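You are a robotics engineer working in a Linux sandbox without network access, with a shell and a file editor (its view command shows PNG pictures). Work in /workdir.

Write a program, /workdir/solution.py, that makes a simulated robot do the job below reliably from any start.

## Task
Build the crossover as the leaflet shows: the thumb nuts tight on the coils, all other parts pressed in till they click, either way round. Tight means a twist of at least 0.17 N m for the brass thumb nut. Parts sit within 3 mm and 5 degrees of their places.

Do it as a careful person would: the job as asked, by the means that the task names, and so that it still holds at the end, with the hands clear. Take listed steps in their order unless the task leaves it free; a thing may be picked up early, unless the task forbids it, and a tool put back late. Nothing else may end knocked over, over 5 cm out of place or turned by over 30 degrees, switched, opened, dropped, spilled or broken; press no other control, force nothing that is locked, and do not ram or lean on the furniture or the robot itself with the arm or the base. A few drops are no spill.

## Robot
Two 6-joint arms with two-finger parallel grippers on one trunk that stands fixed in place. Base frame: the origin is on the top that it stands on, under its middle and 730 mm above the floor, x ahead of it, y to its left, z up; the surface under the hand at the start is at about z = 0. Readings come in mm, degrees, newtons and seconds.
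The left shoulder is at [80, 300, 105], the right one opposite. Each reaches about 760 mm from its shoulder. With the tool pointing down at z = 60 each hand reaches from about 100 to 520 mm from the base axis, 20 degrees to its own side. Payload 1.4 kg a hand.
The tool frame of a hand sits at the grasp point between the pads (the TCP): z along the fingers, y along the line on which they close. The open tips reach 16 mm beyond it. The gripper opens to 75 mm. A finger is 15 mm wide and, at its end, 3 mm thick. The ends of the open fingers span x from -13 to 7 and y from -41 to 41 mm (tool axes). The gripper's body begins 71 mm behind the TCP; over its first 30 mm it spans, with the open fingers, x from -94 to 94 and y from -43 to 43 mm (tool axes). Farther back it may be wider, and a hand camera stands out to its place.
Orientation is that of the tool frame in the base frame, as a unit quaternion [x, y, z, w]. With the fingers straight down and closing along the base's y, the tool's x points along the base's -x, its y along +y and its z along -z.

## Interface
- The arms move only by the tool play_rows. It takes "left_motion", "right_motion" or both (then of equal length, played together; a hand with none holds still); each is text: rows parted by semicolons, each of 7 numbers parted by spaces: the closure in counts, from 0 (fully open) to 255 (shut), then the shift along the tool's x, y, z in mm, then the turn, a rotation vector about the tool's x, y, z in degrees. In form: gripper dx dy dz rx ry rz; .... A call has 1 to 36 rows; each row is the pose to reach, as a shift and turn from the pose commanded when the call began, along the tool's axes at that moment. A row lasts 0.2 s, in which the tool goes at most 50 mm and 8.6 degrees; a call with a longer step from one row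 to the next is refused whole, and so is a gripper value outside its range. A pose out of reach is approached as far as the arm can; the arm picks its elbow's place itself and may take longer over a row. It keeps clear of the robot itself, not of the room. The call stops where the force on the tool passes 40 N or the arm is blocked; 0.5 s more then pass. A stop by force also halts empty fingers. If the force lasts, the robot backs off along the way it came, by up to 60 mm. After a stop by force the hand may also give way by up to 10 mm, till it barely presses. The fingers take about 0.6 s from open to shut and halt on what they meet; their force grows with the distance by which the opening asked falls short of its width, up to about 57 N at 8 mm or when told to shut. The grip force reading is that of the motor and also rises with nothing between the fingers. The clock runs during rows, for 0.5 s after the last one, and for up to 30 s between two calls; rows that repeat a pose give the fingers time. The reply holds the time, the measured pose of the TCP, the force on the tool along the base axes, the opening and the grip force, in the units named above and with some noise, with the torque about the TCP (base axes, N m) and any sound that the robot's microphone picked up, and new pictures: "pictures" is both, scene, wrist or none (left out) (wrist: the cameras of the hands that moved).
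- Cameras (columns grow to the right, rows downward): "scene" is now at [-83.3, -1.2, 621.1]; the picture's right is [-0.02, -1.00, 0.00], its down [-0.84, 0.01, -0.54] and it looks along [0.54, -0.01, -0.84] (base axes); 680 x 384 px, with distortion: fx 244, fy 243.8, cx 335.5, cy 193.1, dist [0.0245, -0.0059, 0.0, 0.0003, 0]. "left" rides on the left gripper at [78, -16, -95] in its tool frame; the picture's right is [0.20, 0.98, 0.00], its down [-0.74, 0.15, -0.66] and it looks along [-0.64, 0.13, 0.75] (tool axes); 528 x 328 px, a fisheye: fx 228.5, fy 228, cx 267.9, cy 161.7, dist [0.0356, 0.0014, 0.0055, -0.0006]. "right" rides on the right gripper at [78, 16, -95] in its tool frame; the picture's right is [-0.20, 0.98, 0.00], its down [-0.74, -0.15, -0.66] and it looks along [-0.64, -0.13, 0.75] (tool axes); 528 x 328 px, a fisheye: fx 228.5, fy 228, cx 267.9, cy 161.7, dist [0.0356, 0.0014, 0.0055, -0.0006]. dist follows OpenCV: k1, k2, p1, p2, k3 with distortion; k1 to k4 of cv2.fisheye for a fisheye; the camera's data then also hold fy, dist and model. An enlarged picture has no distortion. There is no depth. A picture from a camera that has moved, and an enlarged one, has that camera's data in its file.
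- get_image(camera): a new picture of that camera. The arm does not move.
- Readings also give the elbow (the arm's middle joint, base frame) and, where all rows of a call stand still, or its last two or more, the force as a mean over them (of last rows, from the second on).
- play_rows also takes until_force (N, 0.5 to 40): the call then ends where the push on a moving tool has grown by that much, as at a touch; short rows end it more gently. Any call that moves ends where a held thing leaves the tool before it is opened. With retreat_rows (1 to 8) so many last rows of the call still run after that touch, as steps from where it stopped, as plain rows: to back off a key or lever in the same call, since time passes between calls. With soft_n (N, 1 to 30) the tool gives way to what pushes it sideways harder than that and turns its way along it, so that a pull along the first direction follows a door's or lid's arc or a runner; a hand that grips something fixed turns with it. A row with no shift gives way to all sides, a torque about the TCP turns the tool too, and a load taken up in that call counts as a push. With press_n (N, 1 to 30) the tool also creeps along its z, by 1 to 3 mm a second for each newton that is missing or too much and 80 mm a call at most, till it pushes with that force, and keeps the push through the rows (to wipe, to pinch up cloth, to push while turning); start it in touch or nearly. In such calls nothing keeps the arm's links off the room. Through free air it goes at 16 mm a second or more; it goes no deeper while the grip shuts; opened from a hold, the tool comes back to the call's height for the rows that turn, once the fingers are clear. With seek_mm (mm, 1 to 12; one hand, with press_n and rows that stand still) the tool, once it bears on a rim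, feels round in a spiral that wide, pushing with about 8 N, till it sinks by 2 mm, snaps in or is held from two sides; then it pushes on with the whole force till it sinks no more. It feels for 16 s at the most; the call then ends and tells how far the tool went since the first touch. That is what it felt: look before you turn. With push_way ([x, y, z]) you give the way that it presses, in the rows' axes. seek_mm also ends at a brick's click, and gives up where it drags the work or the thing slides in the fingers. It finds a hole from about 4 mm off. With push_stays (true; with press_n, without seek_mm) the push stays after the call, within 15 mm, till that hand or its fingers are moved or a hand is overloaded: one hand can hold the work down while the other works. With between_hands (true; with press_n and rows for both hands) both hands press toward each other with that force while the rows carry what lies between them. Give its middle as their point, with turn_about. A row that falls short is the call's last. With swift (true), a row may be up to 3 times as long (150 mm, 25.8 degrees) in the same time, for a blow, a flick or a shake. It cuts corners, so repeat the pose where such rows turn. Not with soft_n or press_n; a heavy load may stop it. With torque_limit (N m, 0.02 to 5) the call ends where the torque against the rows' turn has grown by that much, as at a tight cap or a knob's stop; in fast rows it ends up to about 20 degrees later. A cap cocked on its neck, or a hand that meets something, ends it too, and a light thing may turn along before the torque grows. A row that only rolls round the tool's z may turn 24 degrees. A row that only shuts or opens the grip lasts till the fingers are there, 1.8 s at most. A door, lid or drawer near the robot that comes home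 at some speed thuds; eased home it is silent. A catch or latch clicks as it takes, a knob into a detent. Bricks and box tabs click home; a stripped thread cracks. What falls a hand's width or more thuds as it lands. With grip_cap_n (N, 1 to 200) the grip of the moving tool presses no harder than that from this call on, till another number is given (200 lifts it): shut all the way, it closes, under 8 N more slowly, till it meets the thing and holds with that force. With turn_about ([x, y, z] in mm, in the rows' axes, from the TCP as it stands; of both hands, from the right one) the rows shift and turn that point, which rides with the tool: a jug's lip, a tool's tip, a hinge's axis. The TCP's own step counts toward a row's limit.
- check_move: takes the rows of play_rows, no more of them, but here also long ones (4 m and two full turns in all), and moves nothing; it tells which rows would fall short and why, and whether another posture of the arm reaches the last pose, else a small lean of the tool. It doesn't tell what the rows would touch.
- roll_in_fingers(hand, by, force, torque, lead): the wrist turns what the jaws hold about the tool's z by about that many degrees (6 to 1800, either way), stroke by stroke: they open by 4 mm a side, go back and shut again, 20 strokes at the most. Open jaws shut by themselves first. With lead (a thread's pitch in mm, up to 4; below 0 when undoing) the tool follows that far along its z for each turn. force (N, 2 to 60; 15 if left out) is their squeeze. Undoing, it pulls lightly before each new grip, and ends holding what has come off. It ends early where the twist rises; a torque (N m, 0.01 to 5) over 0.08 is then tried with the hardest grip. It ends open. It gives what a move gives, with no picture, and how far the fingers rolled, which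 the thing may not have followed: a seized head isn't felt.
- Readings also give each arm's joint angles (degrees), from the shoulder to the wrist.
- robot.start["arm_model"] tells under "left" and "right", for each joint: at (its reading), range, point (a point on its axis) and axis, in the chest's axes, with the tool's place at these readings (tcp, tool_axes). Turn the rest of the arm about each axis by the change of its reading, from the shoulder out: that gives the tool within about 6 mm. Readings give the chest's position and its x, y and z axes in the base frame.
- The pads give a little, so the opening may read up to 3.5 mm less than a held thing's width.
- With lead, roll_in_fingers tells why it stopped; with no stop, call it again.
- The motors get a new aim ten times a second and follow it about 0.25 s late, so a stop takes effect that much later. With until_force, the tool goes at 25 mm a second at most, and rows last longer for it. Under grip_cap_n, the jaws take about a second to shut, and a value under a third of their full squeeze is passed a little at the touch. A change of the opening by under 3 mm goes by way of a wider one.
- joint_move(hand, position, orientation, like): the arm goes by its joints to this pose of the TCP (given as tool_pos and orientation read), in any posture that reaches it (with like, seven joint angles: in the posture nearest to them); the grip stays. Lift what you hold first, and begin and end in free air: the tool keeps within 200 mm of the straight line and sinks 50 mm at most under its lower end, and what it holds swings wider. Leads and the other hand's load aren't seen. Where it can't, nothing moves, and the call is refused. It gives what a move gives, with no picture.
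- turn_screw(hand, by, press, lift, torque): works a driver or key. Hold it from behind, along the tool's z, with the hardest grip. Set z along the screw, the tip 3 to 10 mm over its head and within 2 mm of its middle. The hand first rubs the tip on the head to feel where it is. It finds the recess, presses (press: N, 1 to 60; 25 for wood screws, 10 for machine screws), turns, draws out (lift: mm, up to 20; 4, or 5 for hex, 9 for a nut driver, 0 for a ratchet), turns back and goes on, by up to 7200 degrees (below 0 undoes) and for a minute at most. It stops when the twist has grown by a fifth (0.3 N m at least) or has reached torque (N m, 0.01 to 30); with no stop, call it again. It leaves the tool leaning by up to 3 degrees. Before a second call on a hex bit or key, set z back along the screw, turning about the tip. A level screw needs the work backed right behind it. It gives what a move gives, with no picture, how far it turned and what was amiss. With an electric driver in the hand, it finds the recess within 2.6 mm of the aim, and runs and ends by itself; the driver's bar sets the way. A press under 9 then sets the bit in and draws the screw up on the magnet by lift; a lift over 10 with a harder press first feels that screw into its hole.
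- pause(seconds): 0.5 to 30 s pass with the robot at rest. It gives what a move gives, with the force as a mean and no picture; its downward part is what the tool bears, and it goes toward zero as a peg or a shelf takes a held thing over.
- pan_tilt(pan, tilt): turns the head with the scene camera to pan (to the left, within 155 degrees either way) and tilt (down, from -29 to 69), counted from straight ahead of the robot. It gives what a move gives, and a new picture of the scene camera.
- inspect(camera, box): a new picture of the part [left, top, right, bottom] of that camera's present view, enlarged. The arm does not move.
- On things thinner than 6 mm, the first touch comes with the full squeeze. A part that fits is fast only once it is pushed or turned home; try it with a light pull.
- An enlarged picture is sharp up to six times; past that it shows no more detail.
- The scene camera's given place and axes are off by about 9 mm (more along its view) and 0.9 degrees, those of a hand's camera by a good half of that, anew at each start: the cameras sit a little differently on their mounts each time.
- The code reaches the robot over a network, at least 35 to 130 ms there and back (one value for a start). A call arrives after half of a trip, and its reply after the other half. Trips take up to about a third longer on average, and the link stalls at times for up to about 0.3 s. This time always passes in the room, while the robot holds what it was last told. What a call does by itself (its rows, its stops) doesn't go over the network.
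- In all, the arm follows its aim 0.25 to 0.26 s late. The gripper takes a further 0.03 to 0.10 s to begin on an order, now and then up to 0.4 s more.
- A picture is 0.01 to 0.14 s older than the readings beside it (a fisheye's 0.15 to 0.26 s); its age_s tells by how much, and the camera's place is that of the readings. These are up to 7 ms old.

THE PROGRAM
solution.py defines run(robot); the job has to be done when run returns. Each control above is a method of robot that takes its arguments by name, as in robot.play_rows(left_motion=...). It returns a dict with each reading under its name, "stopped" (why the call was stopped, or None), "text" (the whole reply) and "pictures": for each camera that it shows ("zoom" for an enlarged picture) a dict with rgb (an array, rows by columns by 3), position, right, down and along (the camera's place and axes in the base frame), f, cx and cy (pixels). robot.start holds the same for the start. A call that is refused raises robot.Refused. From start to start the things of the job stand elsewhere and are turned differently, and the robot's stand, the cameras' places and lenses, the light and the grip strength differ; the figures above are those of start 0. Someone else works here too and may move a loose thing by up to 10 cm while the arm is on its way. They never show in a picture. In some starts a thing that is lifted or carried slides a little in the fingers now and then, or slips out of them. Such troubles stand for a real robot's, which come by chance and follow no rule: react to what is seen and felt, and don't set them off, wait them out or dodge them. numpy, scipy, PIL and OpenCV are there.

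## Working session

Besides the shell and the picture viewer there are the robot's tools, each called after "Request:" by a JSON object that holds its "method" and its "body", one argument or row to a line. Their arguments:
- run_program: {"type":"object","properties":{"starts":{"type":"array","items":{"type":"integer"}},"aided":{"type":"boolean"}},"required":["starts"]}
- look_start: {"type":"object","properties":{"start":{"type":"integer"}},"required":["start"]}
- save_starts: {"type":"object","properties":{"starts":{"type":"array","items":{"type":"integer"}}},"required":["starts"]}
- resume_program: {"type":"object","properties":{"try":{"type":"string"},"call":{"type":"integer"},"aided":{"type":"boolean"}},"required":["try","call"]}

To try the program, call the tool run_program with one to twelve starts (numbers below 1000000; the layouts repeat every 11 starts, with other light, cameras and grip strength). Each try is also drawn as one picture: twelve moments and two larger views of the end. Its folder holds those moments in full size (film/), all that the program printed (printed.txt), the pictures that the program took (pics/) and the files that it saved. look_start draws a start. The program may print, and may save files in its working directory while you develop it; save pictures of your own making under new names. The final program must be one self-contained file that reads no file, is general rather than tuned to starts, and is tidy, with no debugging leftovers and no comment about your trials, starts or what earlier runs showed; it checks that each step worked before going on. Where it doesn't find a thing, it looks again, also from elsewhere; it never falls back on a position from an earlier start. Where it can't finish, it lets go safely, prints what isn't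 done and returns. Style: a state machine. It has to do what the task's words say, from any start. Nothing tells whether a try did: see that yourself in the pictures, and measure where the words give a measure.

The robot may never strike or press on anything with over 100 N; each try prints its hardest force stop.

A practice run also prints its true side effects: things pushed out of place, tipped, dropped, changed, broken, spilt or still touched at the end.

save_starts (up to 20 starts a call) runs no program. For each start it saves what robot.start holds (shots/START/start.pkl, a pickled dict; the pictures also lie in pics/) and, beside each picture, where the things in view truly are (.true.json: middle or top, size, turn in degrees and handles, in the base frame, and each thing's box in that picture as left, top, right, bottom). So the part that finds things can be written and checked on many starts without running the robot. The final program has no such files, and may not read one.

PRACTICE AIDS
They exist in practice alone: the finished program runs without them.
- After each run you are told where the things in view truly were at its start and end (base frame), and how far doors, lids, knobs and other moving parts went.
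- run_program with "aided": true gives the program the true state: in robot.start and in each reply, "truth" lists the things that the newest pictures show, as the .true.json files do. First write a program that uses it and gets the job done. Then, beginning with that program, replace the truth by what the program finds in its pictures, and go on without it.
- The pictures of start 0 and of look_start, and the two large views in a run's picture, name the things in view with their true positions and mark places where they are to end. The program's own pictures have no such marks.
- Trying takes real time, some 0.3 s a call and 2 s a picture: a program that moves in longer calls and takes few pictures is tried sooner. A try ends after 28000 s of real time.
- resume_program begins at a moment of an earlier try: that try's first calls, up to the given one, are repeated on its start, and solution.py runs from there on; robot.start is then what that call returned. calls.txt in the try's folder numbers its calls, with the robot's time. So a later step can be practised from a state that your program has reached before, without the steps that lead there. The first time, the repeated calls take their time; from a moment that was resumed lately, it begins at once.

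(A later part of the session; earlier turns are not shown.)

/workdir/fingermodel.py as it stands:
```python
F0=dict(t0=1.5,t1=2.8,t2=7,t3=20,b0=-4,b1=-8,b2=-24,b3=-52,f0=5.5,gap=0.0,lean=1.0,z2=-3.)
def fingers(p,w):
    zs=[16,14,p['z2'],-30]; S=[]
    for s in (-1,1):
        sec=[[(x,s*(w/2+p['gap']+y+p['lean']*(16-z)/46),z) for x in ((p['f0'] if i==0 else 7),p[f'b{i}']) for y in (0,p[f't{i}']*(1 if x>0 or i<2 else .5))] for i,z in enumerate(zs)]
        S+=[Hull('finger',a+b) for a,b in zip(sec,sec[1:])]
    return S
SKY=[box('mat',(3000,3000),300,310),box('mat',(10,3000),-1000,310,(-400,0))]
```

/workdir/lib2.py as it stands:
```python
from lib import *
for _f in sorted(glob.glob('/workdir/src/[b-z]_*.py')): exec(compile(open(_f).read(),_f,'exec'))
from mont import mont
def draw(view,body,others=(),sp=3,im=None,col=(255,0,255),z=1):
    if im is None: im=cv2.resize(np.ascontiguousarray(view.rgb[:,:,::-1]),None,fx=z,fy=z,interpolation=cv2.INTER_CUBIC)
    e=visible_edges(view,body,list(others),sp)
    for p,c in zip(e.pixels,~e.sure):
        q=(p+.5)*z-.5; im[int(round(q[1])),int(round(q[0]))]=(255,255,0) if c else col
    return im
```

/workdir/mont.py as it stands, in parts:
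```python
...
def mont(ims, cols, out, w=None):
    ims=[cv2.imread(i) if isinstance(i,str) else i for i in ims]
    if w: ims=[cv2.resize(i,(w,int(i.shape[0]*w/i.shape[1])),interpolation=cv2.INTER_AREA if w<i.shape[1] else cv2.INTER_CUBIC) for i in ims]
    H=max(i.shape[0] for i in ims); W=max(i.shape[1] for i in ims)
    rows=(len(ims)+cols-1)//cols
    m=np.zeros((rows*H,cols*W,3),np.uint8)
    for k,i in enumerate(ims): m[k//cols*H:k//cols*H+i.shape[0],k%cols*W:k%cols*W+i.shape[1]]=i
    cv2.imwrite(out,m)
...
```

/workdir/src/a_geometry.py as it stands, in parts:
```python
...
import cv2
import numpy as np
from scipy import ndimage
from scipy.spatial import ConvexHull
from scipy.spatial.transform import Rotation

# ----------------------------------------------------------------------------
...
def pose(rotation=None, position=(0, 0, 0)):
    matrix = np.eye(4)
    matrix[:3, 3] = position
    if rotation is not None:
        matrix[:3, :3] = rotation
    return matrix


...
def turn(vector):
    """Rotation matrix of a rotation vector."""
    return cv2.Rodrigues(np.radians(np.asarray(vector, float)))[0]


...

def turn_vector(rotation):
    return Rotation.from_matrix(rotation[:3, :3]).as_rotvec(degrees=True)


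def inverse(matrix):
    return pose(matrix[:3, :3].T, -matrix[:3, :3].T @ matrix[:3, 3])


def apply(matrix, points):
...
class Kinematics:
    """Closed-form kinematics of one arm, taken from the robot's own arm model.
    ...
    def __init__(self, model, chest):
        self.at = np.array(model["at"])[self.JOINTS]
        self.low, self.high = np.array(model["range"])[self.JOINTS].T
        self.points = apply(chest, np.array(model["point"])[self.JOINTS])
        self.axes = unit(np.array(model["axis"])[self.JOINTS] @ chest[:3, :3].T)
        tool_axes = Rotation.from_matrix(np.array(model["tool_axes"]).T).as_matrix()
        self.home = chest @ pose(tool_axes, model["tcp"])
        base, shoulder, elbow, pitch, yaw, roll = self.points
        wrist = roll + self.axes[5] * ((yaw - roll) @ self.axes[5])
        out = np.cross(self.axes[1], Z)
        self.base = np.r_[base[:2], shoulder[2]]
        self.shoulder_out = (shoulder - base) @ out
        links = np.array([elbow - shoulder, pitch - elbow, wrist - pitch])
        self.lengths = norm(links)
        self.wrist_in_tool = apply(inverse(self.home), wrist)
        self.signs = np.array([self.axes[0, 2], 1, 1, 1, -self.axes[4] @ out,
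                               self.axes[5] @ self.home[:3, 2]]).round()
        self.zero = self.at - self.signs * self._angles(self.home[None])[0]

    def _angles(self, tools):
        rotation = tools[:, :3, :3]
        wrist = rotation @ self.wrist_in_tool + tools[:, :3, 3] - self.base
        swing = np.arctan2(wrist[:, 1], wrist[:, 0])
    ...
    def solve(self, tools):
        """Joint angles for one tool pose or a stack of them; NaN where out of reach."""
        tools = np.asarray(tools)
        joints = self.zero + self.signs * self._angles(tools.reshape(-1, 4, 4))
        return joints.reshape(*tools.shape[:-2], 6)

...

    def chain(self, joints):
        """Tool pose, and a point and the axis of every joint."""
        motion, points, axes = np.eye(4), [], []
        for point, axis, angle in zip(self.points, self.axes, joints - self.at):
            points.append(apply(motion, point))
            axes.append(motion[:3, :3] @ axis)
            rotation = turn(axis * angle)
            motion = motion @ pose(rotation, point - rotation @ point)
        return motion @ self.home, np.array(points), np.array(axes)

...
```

View /workdir/v/mos15.png

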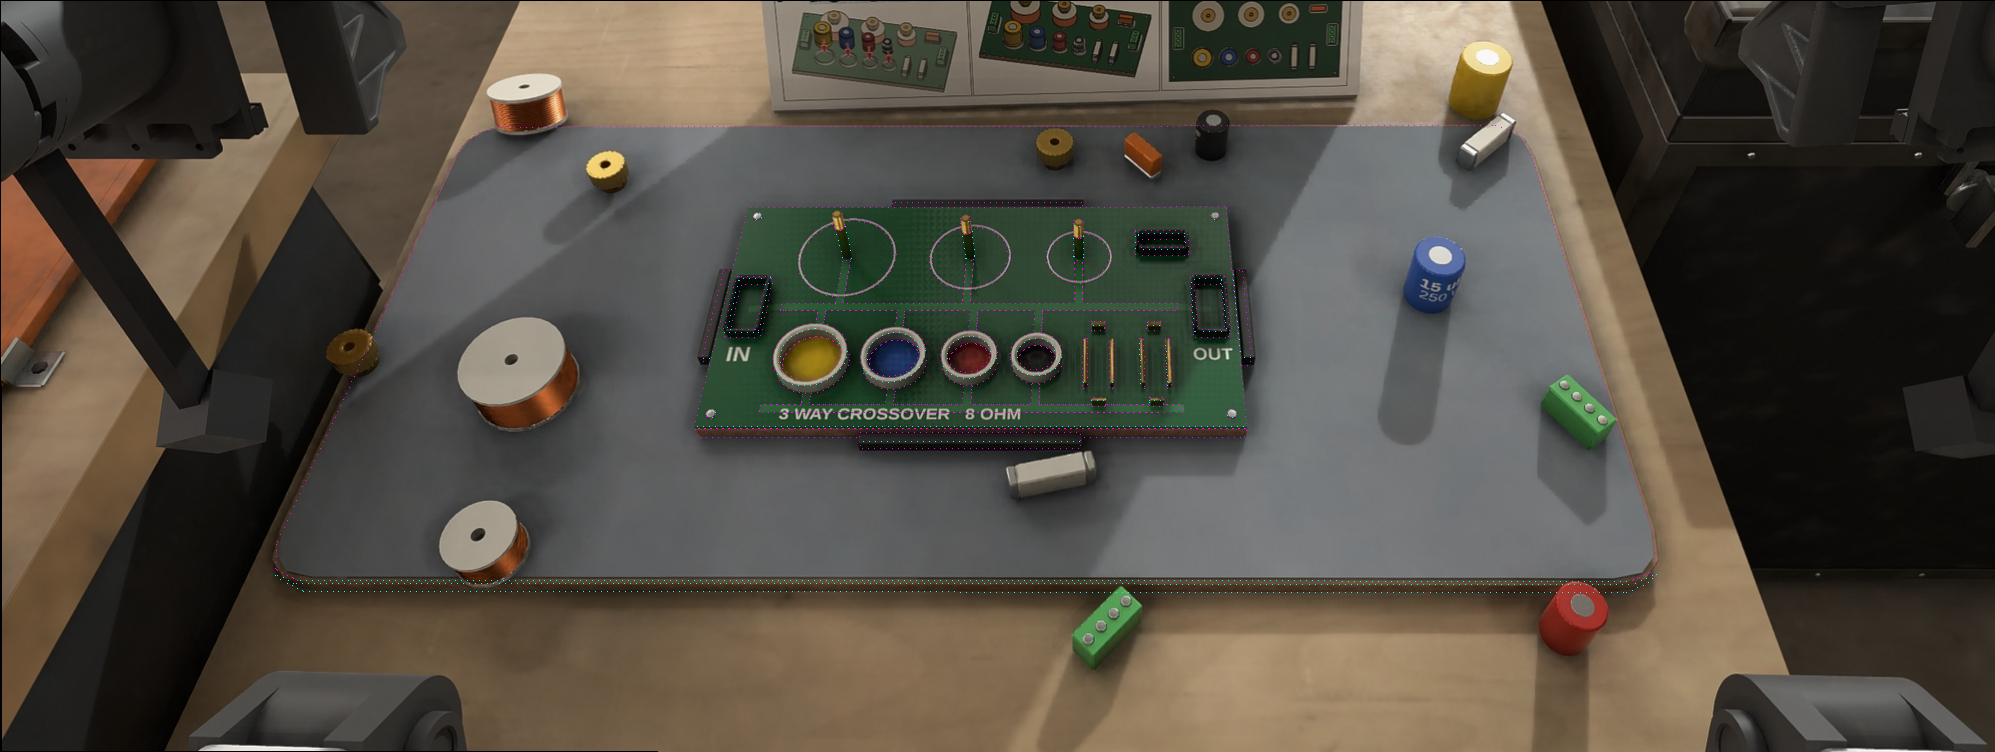

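```bash
cd /workdir; ls runs/020_start15 runs/020_start15/pics; cat runs/020_start15/calls.txt; cat exp.py | head -80; python -c "
import pickle
L=pickle.load(open('runs/020_start15/log.pkl','rb'))
print(L[1][2]['text']); print([k for k in L[1][2]]); print(L[-1][2].keys()); print({k:v for k,v in L[-1][2]['pictures']['zoom'].items() if k!='rgb'}); print({k:v for k,v in L[0][2]['pictures']['left'].items() if k!='rgb'})
for t in L[3][2]['truth']: print(t)
"
```

```text
runs/020_start15:
calls.txt
film
film.png
log.pkl
log.txt
pics
printed.txt
solution.py

runs/020_start15/pics:
000_left.json
000_left.png
000_right.json
000_right.png
000_scene.json
000_scene.png
003_scene.json
003_scene.png
004_zoom.json
004_zoom.png
005_zoom.json
005_zoom.png
006_zoom.json
006_zoom.png
007_zoom.json
007_zoom.png
008_zoom.json
008_zoom.png
009_zoom.json
009_zoom.png
010_zoom.json
010_zoom.png
011_zoom.json
011_zoom.png
012_zoom.json
012_zoom.png
1 2.5 s play_rows
2 4.8 s play_rows
3 6.0 s pan_tilt
4 6.1 s inspect
5 6.2 s inspect
6 6.2 s inspect
7 6.3 s inspect
8 6.4 s inspect
9 6.4 s inspect
10 6.5 s inspect
11 6.6 s inspect
12 6.7 s inspect
from lib import *
class Exp(Dev):
    def __init__(s,robot):
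        super().__init__(robot)
        for h in HANDS: s.cmd[h]=s.pose(h)
    def truth(s,name,near,cam='scene'):
        r=s.call('get_image',camera=cam)
        c=[t for t in r['truth'] if name in t['name']]
        if not c: s.say('not seen',name); return None
        t=min(c,key=lambda t:norm(np.array(t['centre'])-near)); s.say('   T',t['name'],t['centre'],t['yaw'],t['tilt'],t['foot_top_z']); return t
    def line(s,h,P,step=20,**k):
        A=s.cmd[h]; d=difference(P,A,A[:3,3]); n=int(max(1,np.ceil(max(norm(d[:3])/step,norm(d[3:])/8))))
        return s.play(h,[blend(A,P,(i+1)/n) for i in range(n)],**k)
    def g(s,h,v,n=4,**k):
        s.grip[h]=v; r=s.play(h,[s.cmd[h]]*n,**k); s.st(h,'grip'); return r
    def txt(s,r): s.say('   >>',' | '.join(l for l in r['text'].split('\n') if not l.startswith(('left_','right_','chest','head','time_s','truth'))) [:600])
    def servo(s,h,name,goal,n=2):
        for i in range(n):
            t=s.truth(name,goal,h); e=np.array(goal)-t['centre']
            if norm(e[:2])<0.6: break
            s.line(h,shift(*e)@s.cmd[h]); s.st(h,'servo')
time_s: 2.5
left_tool_pos: [269.8, 300.9, 325.4]
left_orientation: [-0.001, 0.82, 0.0, 0.572]
left_ft_force: [-0.3, -2.2, 2.9]
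left_moment: [-0.03, 0.06, 0.06]
left_gripper_width: 74.9
left_finger_force: 0.1
left_joint angles: [-0.6, -50.0, 0.0, 109.8, 50.3, 89.6, -0.1]
left_elbow: [-123.3, 297.7, 273.4]
right_tool_pos: [397.7, -297.9, 116.6]
right_orientation: [0.001, 1.0, -0.002, -0.018]
right_ft_force: [1.2, 1.0, 0.6]
right_moment: [0.06, -0.02, -0.04]
right_gripper_width: 75.1
right_finger_force: 0.1
right_joint angles: [0.5, 26.7, 0.0, 73.8, 81.6, 90.3, 0.6]
right_elbow: [202.1, -298.6, 339.1]
left joints allow a turn about the tool's z of: [130.0, -130.0]
chest position: [-0.1, 0.2, 104.9]
chest axes: [[1.0, 0.0, 0.0], [0.0, 1.0, 0.0], [0.0, 0.0, 1.0]]
head pan, tilt: [10.5, 50.7]
['stopped', 'text', 'time_s', 'left_tool_pos', 'left_orientation', 'left_ft_force', 'left_moment', 'left_gripper_width', 'left_finger_force', 'left_joint angles', 'left_elbow', 'right_tool_pos', 'right_orientation', 'right_ft_force', 'right_moment', 'right_gripper_width', 'right_finger_force', 'right_joint angles', 'right_elbow', "left joints allow a turn about the tool's z of", 'chest position', 'chest axes', 'head pan, tilt', 'truth', 'pictures']
dict_keys(['stopped', 'text', '2.61 times; it has an f, cx and cy of its own', 'truth', 'pictures'])
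{'position': array([ 152.7, -285. ,  285.9]), 'right': array([0.0663, 0.979 , 0.1929]), 'down': array([-0.3601, -0.1567,  0.9197]), 'along': array([ 0.9305, -0.1305,  0.3421]), 'f': 597.4, 'cx': 263.5, 'cy': 221.3, 'age_s': 0.204}
{'position': array([321.4, 280.8, 205.6]), 'right': array([-0.2038,  0.979 ,  0.0021]), 'down': array([0.7531, 0.1554, 0.6394]), 'along': array([ 0.6256,  0.1318, -0.769 ]), 'f': 228.5, 'cx': 267.9, 'cy': 161.7, 'fy': 228.0, 'dist': array([ 0.0356,  0.0014,  0.0055, -0.0006]), 'model': 'fisheye', 'age_s': 0.243}
{'name': 'large copper coil', 'centre': [309.0, 326.0, 26.0], 'size': [58.0, 58.0, 30.0], 'yaw': 67.0, 'tilt': 0, 'foot_top_z': [11.0, 41.0]}
{'name': 'medium copper coil', 'centre': [532.0, 392.0, 21.0], 'size': [48.0, 48.0, 26.0], 'yaw': -99.0, 'tilt': 22, 'foot_top_z': [-1.0, 43.0]}
{'name': 'small copper coil', 'centre': [208.0, 314.0, 22.0], 'size': [38.0, 38.0, 22.0], 'yaw': -154.0, 'tilt': 0, 'foot_top_z': [11.0, 33.0]}
{'name': 'brass thumb nut', 'centre': [487.0, 22.0, 21.0], 'size': [25.0, 25.0, 19.0], 'yaw': 139.0, 'tilt': 0, 'foot_top_z': [11.0, 30.0]}
{'name': 'brass thumb nut', 'centre': [467.0, 318.0, 21.0], 'size': [25.0, 25.0, 19.0], 'yaw': -134.0, 'tilt': 0, 'foot_top_z': [11.0, 30.0]}
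{'name': 'brass thumb nut', 'centre': [325.0, 430.0, 21.0], 'size': [25.0, 25.0, 19.0], 'yaw': 63.0, 'tilt': 0, 'foot_top_z': [11.0, 30.0]}
{'name': 'ceramic resistor', 'centre': [496.0, -270.0, 20.0], 'size': [12.0, 48.0, 17.0], 'yaw': -138.0, 'tilt': 0, 'foot_top_z': [11.0, 28.0]}
{'name': 'ceramic resistor', 'centre': [249.0, 19.0, 20.0], 'size': [12.0, 48.0, 17.0], 'yaw': 12.0, 'tilt': 0, 'foot_top_z': [11.0, 28.0]}
{'name': 'green terminal block', 'centre': [287.0, -277.0, 21.0], 'size': [16.0, 36.0, 20.0], 'yaw': 124.0, 'tilt': 0, 'foot_top_z': [11.0, 31.0]}
{'name': 'green terminal block', 'centre': [169.0, -11.0, 10.0], 'size': [16.0, 36.0, 20.0], 'yaw': -135.0, 'tilt': 0, 'foot_top_z': [0.0, 20.0]}
{'name': 'orange blade fuse', 'centre': [480.0, -37.0, 22.0], 'size': [28.0, 10.0, 22.0], 'yaw': -140.0, 'tilt': 0, 'foot_top_z': [11.0, 33.0]}
{'name': 'yellow can capacitor', 'centre': [552.0, -277.0, 23.0], 'size': [34.0, 34.0, 45.0], 'yaw': 121.0, 'tilt': 0, 'foot_top_z': [0.0, 45.0]}
{'name': 'blue can capacitor', 'centre': [375.0, -210.0, 31.0], 'size': [29.0, 29.0, 40.0], 'yaw': -81.0, 'tilt': 0, 'foot_top_z': [11.0, 51.0]}
{'name': 'red can capacitor', 'centre': [171.0, -245.0, 18.0], 'size': [24.0, 24.0, 35.0], 'yaw': 62.0, 'tilt': 0, 'foot_top_z': [0.0, 35.0]}
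{'name': 'black can capacitor', 'centre': [496.0, -84.0, 26.0], 'size': [21.0, 21.0, 30.0], 'yaw': 164.0, 'tilt': 0, 'foot_top_z': [11.0, 41.0]}
{'name': 'circuit board', 'centre': [357.0, 65.0, 38.0], 'size': [310.0, 160.0, 53.0], 'yaw': -90.0, 'tilt': 0, 'foot_top_z': [11.0, 64.0]}
```

```bash
cd /workdir; cat mont.py shape.py; python -c "
from lib2 import *
from fingermodel import F0
print(pickle.load(open('v/fingerP2.pkl','rb')))
V=pickle.load(open('v/views2.pkl','rb')); print(len(V)); 
for o in V[:9]: print(o[0],o[1],o[2]['rgb'].shape,o[2]['f'],o[3][:3,3],o[4][o[1]+'_gripper_width'])
ims=[np.ascontiguousarray(o[2]['rgb'][:,:,::-1]) for o in V[:3]]
L=pickle.load(open('runs/020_start15/log.pkl','rb'))
ims+=[np.ascontiguousarray(e[2]['pictures']['zoom']['rgb'][:,:,::-1]) for e in L[-2:]]+[np.ascontiguousarray(L[0][2]['pictures']['left']['rgb'][:,:,::-1])]
mont(ims,3,'v/m.png',528)
"
```

```text
import sys, cv2, numpy as np
def mont(ims, cols, out, w=None):
    ims=[cv2.imread(i) if isinstance(i,str) else i for i in ims]
    if w: ims=[cv2.resize(i,(w,int(i.shape[0]*w/i.shape[1])),interpolation=cv2.INTER_AREA if w<i.shape[1] else cv2.INTER_CUBIC) for i in ims]
    H=max(i.shape[0] for i in ims); W=max(i.shape[1] for i in ims)
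    rows=(len(ims)+cols-1)//cols
    m=np.zeros((rows*H,cols*W,3),np.uint8)
    for k,i in enumerate(ims): m[k//cols*H:k//cols*H+i.shape[0],k%cols*W:k%cols*W+i.shape[1]]=i
    cv2.imwrite(out,m)
if __name__=='__main__':
    mont(sys.argv[3:],int(sys.argv[1]),'/workdir/v/m.png',int(sys.argv[2]) or None)
from lib2 import *
def refine_shape(make,P,items,free=None,rounds=4,prior=None,step=1.0,sp=4,verbose=True):
    """items: list of dict(view,pose,others[,prior,expected,make]); joint GN with per-item pose marginalised"""
    P=dict(P); keys=free or list(P)
    for rd in range(rounds):
        H=np.eye(len(keys))*0.3; g=np.zeros(len(keys)); sup=[]; cache={}
        for it in items:
            arg=it.get('arg')
            if arg not in cache:
                mk=(lambda p: make(p,arg)) if arg is not None else make
                cache[arg]=(mk(P),[mk({**P,k:P[k]+1e-3}) for k in keys])
            S,Sd=cache[arg]
            v=it['view']; pr=it.get('prior',information(30,5))
            f=fit_pose(v,Body(S,it['pose']),it['others'],pr,(2*step,step) if rd==0 else (step,),sp,it.get('expected')); it['pose']=f.pose; sup.append(f.support); it['support']=f.support
            e=visible_edges(v,Body(S,f.pose),it['others'],sp)
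            if len(e.points)<12: continue
            eye=apply(inverse(f.pose),v.eye); seg=np.concatenate([s.outline(eye) for s in S])
            a=seg[:,0]; d=seg[:,1]-a; idx=[]; fr=[]
            for ch in np.array_split(e.points,max(1,len(e.points)//200)):
                t=np.clip(((ch[:,None]-a)*d).sum(-1)/np.maximum((d*d).sum(-1),1e-9),0,1); i=norm(a+t[...,None]*d-ch[:,None]).argmin(1); idx.append(i); fr.append(t[np.arange(len(i)),i])
            idx=np.concatenate(idx); fr=np.concatenate(fr)[:,None]
            off,st=edge_profiles(v,e,step)
            peak=(st[:,1:-1]>=st[:,:-2])&(st[:,1:-1]>st[:,2:]); cu=np.minimum(st[:,:-2]-2*st[:,1:-1]+st[:,2:],-1e-6)
            pl=off[1:-1]+step*np.clip((st[:,:-2]-st[:,2:])/(2*cu),-.5,.5); sh=peak*np.minimum(st[:,1:-1],.6)**2*np.exp(-.5*(pl/(step*(2.5 if rd<rounds-2 else 1.5)))**2); sh/=sh.sum(1,keepdims=True)+.006
            w=sh.sum(1); res=(sh*pl).sum(1)
            pts=apply(f.pose,e.points); J=[]
            for j in range(6):
                s6=np.zeros(6); s6[j]=1e-3; J.append(((v.project(apply(nudge(f.pose,s6,f.pose[:3,3]),e.points))-e.pixels)*e.normals).sum(1)*1e3)
            for s2 in Sd:
                sg=np.concatenate([s.outline(eye) for s in s2])
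                if sg.shape!=seg.shape: J.append(np.zeros(len(w))); continue
                dp=(sg-seg)[idx]; dp=dp[:,0]*(1-fr)+dp[:,1]*fr
                J.append(np.clip(((v.project(apply(f.pose,e.points+dp))-e.pixels)*e.normals).sum(1)*1e3,-100,100))
            J=np.array(J).T; sc=min(1,60/len(w))/(0.6*step)**2; A=sc*(J.T*w)@J; b=sc*J.T@res; A[:6,:6]+=pr
            b[:6]+=pr@difference(it['expected'],f.pose,f.pose[:3,3]) if it.get('expected') is not None else 0
            K=A[6:,:6]@np.linalg.inv(A[:6,:6]); H+=A[6:,6:]-K@A[:6,6:]; g+=b[6:]-K@b[:6]
        dx=np.linalg.solve(H,g)
        for k,x in zip(keys,dx): P[k]=float(P[k]+np.clip(1.3*x,-1,1))
        if verbose: print(rd,np.mean(sup).round(3),np.abs(dx).max().round(2),flush=True)
    print({k:round(P[k],2) for k in keys})
    return PTraceback (most recent call last):
  File "<string>", line 3, in <module>
    from fingermodel import F0
  File "/workdir/fingermodel.py", line 8, in <module>
    SKY=[box('mat',(3000,3000),300,310),box('mat',(10,3000),-1000,310,(-400,0))]
         ^^^
NameError: name 'box' is not defined
```

```bash
cd /workdir; python -c "
from lib2 import *
print(pickle.load(open('v/fingerP2.pkl','rb')))
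V=pickle.load(open('v/views2.pkl','rb')); print(len(V)); 
for o in V[:9]: print(o[0],o[1],o[2]['rgb'].shape,o[2]['f'],o[3][:3,3],o[4][o[1]+'_gripper_width'])
ims=[np.ascontiguousarray(o[2]['rgb'][:,:,::-1]) for o in V[:3]]
L=pickle.load(open('runs/020_start15/log.pkl','rb'))
ims+=[np.ascontiguousarray(e[2]['pictures']['zoom']['rgb'][:,:,::-1]) for e in L[-2:]]+[np.ascontiguousarray(L[0][2]['pictures']['left']['rgb'][:,:,::-1])]
mont(ims,3,'v/m.png',528)
"
```

```text
{'t0': 0.2699387252151897, 't1': 2.828658705517335, 't2': 6.879257807423352, 't3': 13.537403135573454, 'b0': 1.384140330465324, 'b1': -5.7859510413816695, 'b2': -29.488947396948536, 'b3': -41.2626437007754, 'f0': 1.282862926669627, 'gap': 0.08087459717507509, 'lean': 1.395556995494131, 'z2': -12.935486619175139, 'l0x': 0.7566991139110119, 'l0y': -4.1823667219111496, 'l0z': 7.273680865398581, 'r0x': 3.4532233275779687, 'r0y': -0.11353621765989412, 'r0z': -2.803508151833321, 'l1x': 2.100560156256065, 'l1y': -0.2471318376931651, 'l1z': 3.2214223801414885, 'r1x': -5.115756811059332, 'r1y': 1.1418676170389515, 'r1z': -0.01116542377004065, 'l2x': -1.3553449471138488, 'l2y': 2.172810269953534, 'l2z': 1.3105158963804473, 'r2x': 7.4327562548321815, 'r2y': -1.1476268390153177, 'r2z': -0.39624670170761}
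88
005_start3 left (528, 528, 3) 338.9 [226.24  73.59 230.65] 75.0
005_start3 left (528, 528, 3) 338.9 [372.22 145.1  214.11] 75.0
005_start3 left (528, 528, 3) 338.9 [350.34 184.73 211.75] 75.0
005_start3 left (528, 528, 3) 338.9 [300.4  179.88 187.2 ] 75.0
005_start3 left (528, 528, 3) 338.9 [381.91 137.63 220.98] 75.0
005_start3 left (528, 528, 3) 338.9 [330.77 268.76 194.27] 75.0
005_start3 left (528, 528, 3) 338.9 [295.7  240.52 227.44] 75.0
005_start3 left (528, 528, 3) 338.9 [310.03 170.86 228.4 ] 75.0
005_start3 left (528, 528, 3) 338.9 [373.02 220.94 217.51] 75.0
```

View /workdir/v/m.png

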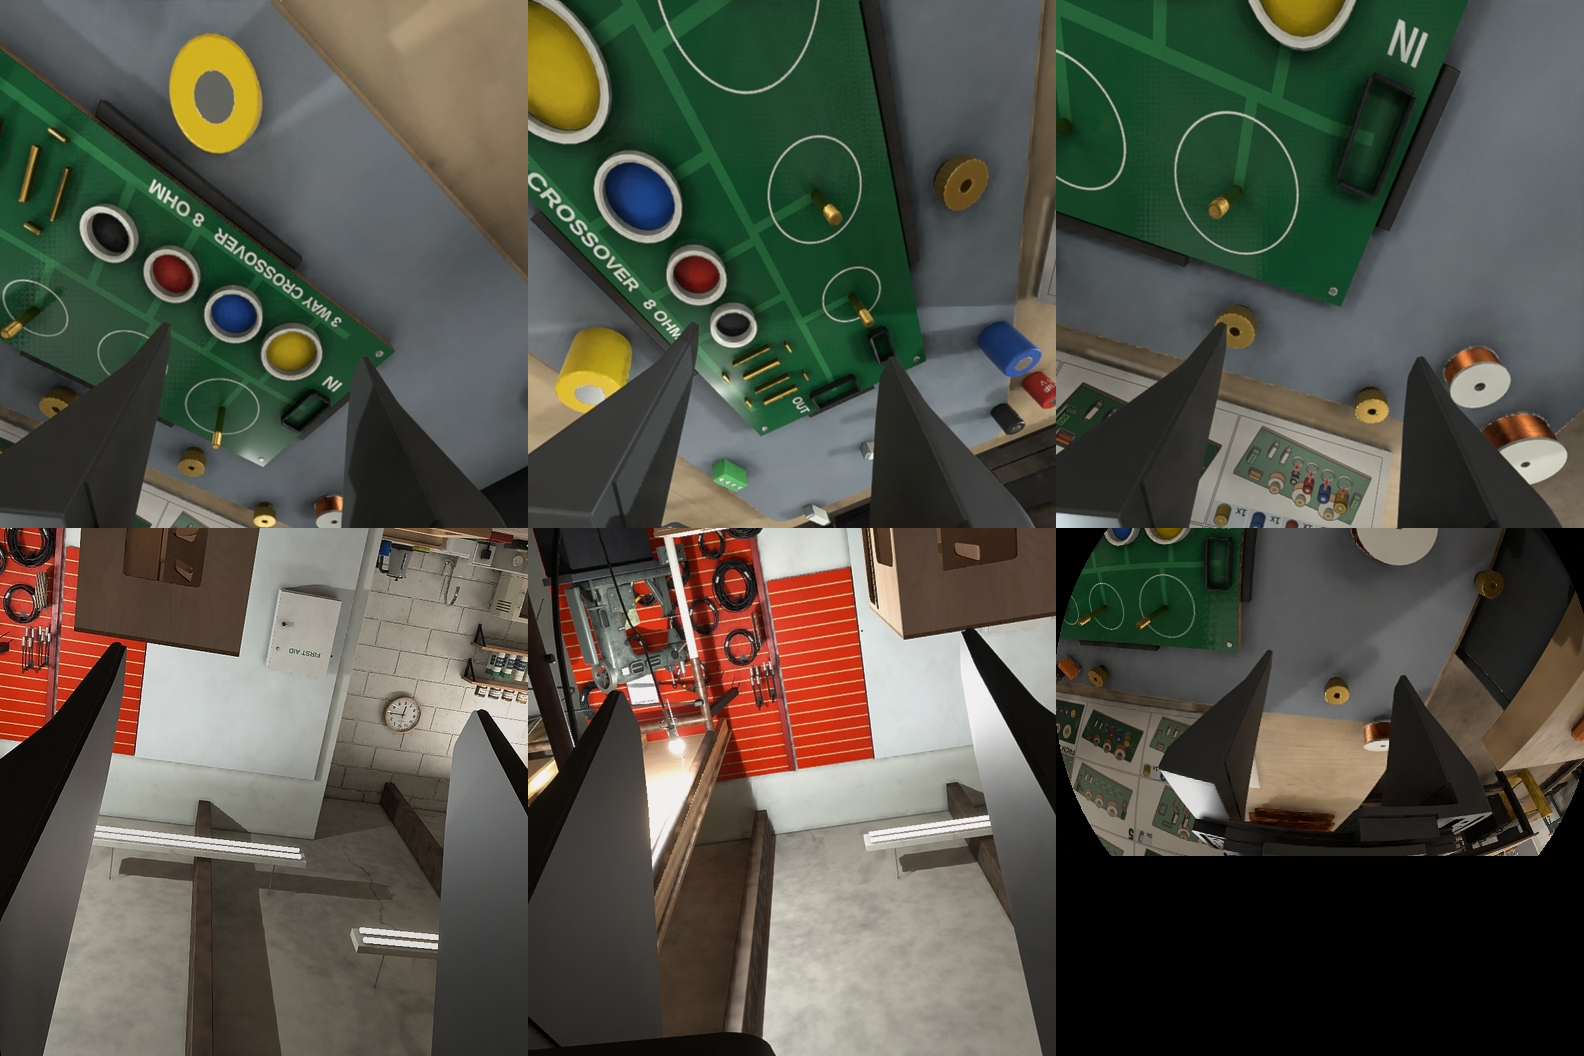

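```bash
cd /workdir; python - <<'E'
import re
s=open('src/a_geometry.py').read()
s=s.replace('''def inverse(matrix):
    return pose(matrix[:3, :3].T, -matrix[:3, :3].T @ matrix[:3, 3])
''','''def motion(step):
    """The pose of a shift step[:3] and a turn step[3:]."""
    return pose(turn(step[3:]), step[:3])
''')
s=s.replace("import numpy as np\nfrom scipy import ndimage\n","import numpy as np\nfrom numpy.linalg import inv as inverse\nfrom scipy import ndimage\nfrom scipy.optimize import least_squares\n")
s=s.replace('''def turn_vector(rotation):
    return Rotation.from_matrix(rotation[:3, :3]).as_rotvec(degrees=True)
''','''def turn_vector(rotation):
    return Rotation.from_matrix(rotation[..., :3, :3]).as_rotvec(degrees=True)


def step_of(matrix):
    """The shift and the turn of one pose or of a stack of them."""
    return np.concatenate([matrix[..., :3, 3], turn_vector(matrix)], -1)
''')
s=s.replace('''        self.zero = self.at - self.signs * self._angles(self.home[None])[0]
''','''        self.zero = self.at - self.signs * self._angles(self.home[None])[0]
        self.twists = np.zeros((6, 4, 4))
        self.twists[:, :3, :3] = np.cross(np.eye(3), self.axes[:, None])
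        self.twists[:, :3, 3] = np.cross(self.points, self.axes)
''')
i=s.index("    def chain(self")
s=s[:i]+'''    def _links(self, joints):
        """How each link has moved from its place in the model."""
        angles = np.radians(joints - self.at)[..., None, None]
        links = np.eye(4) + np.sin(angles) * self.twists + (1 - np.cos(angles)) * (self.twists @ self.twists)
        for joint in range(1, 6):
            links[..., joint, :, :] = links[..., joint - 1, :, :] @ links[..., joint, :, :]
        return links

    def tool(self, joints):
        return self._links(joints)[..., -1, :, :] @ self.home

    def levers(self, joints, point):
        """How fast a point of the tool moves with each joint, in mm to the radian."""
        links = self._links(joints)
        place = links[..., -1:, :3, :] @ (self.home @ np.r_[point, 1])
        axes = (links[..., :3, :3] @ self.axes[..., None])[..., 0]
        pivots = (links[..., :3, :3] @ self.points[..., None])[..., 0] + links[..., :3, 3]
        return np.cross(axes, place - pivots)
'''
open('src/a_geometry.py','w').write(s)
E
python - <<'E'
import os; os.chdir('/workdir')
exec(open('lib2.py').read())
s=pickle.load(open('runs/020_start15/log.pkl','rb'))[0][2]
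k=Kinematics(s['arm_model']['left'],pose(np.array(s['chest axes']).T,s['chest position']))
q=np.array([[10,20,80,40,70,30.],[0,-50,110,50,90,0]]); T=k.tool(q); print(k.solve(T)); print(T[1])
print(k.levers(q,(0,0,0))[0]); print([(k.tool(q[0]+np.degrees(1e-5)*e)-T[0])[:3,3]*1e5 for e in np.eye(6)])
print(k.base, k.lengths, k.wrist_in_tool)
Q=np.tile(q,(1000,1)); t=time.time(); k.levers(Q,(0,0,0)); print(time.time()-t); t=time.time(); T=k.tool(Q); print(time.time()-t); t=time.time(); k.solve(T); print(time.time()-t)
E
```

```text
[[ 10.    20.    80.    40.    70.    30.  ]
 [  0.02 -50.   110.    50.    90.02   0.  ]]
[[ -0.34  -0.     0.94 270.64]
 [ -0.     1.     0.   300.26]
 [ -0.94   0.    -0.34 325.55]
 [  0.     0.     0.     1.  ]]
[[-158.95 -455.34   -0.  ]
 [  68.42  -12.06 -456.02]
 [-175.91   31.   -365.72]
 [-192.23   33.88 -114.  ]
 [  74.91  137.87  -59.39]
 [   2.08  -36.71   24.07]]
[array([-158.95, -455.34,    0.  ]), array([  68.41,  -12.06, -456.02]), array([-175.91,   31.  , -365.72]), array([-192.23,   33.88, -114.  ]), array([ 74.91, 137.87, -59.39]), array([  2.08, -36.71,  24.07])]
[ 59.9 300.2 104.9] [264.02 252.26  74.03] [ -43.95   -0.06 -166.33]
0.014272689819335938
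0.007407665252685547
0.002386331558227539
```

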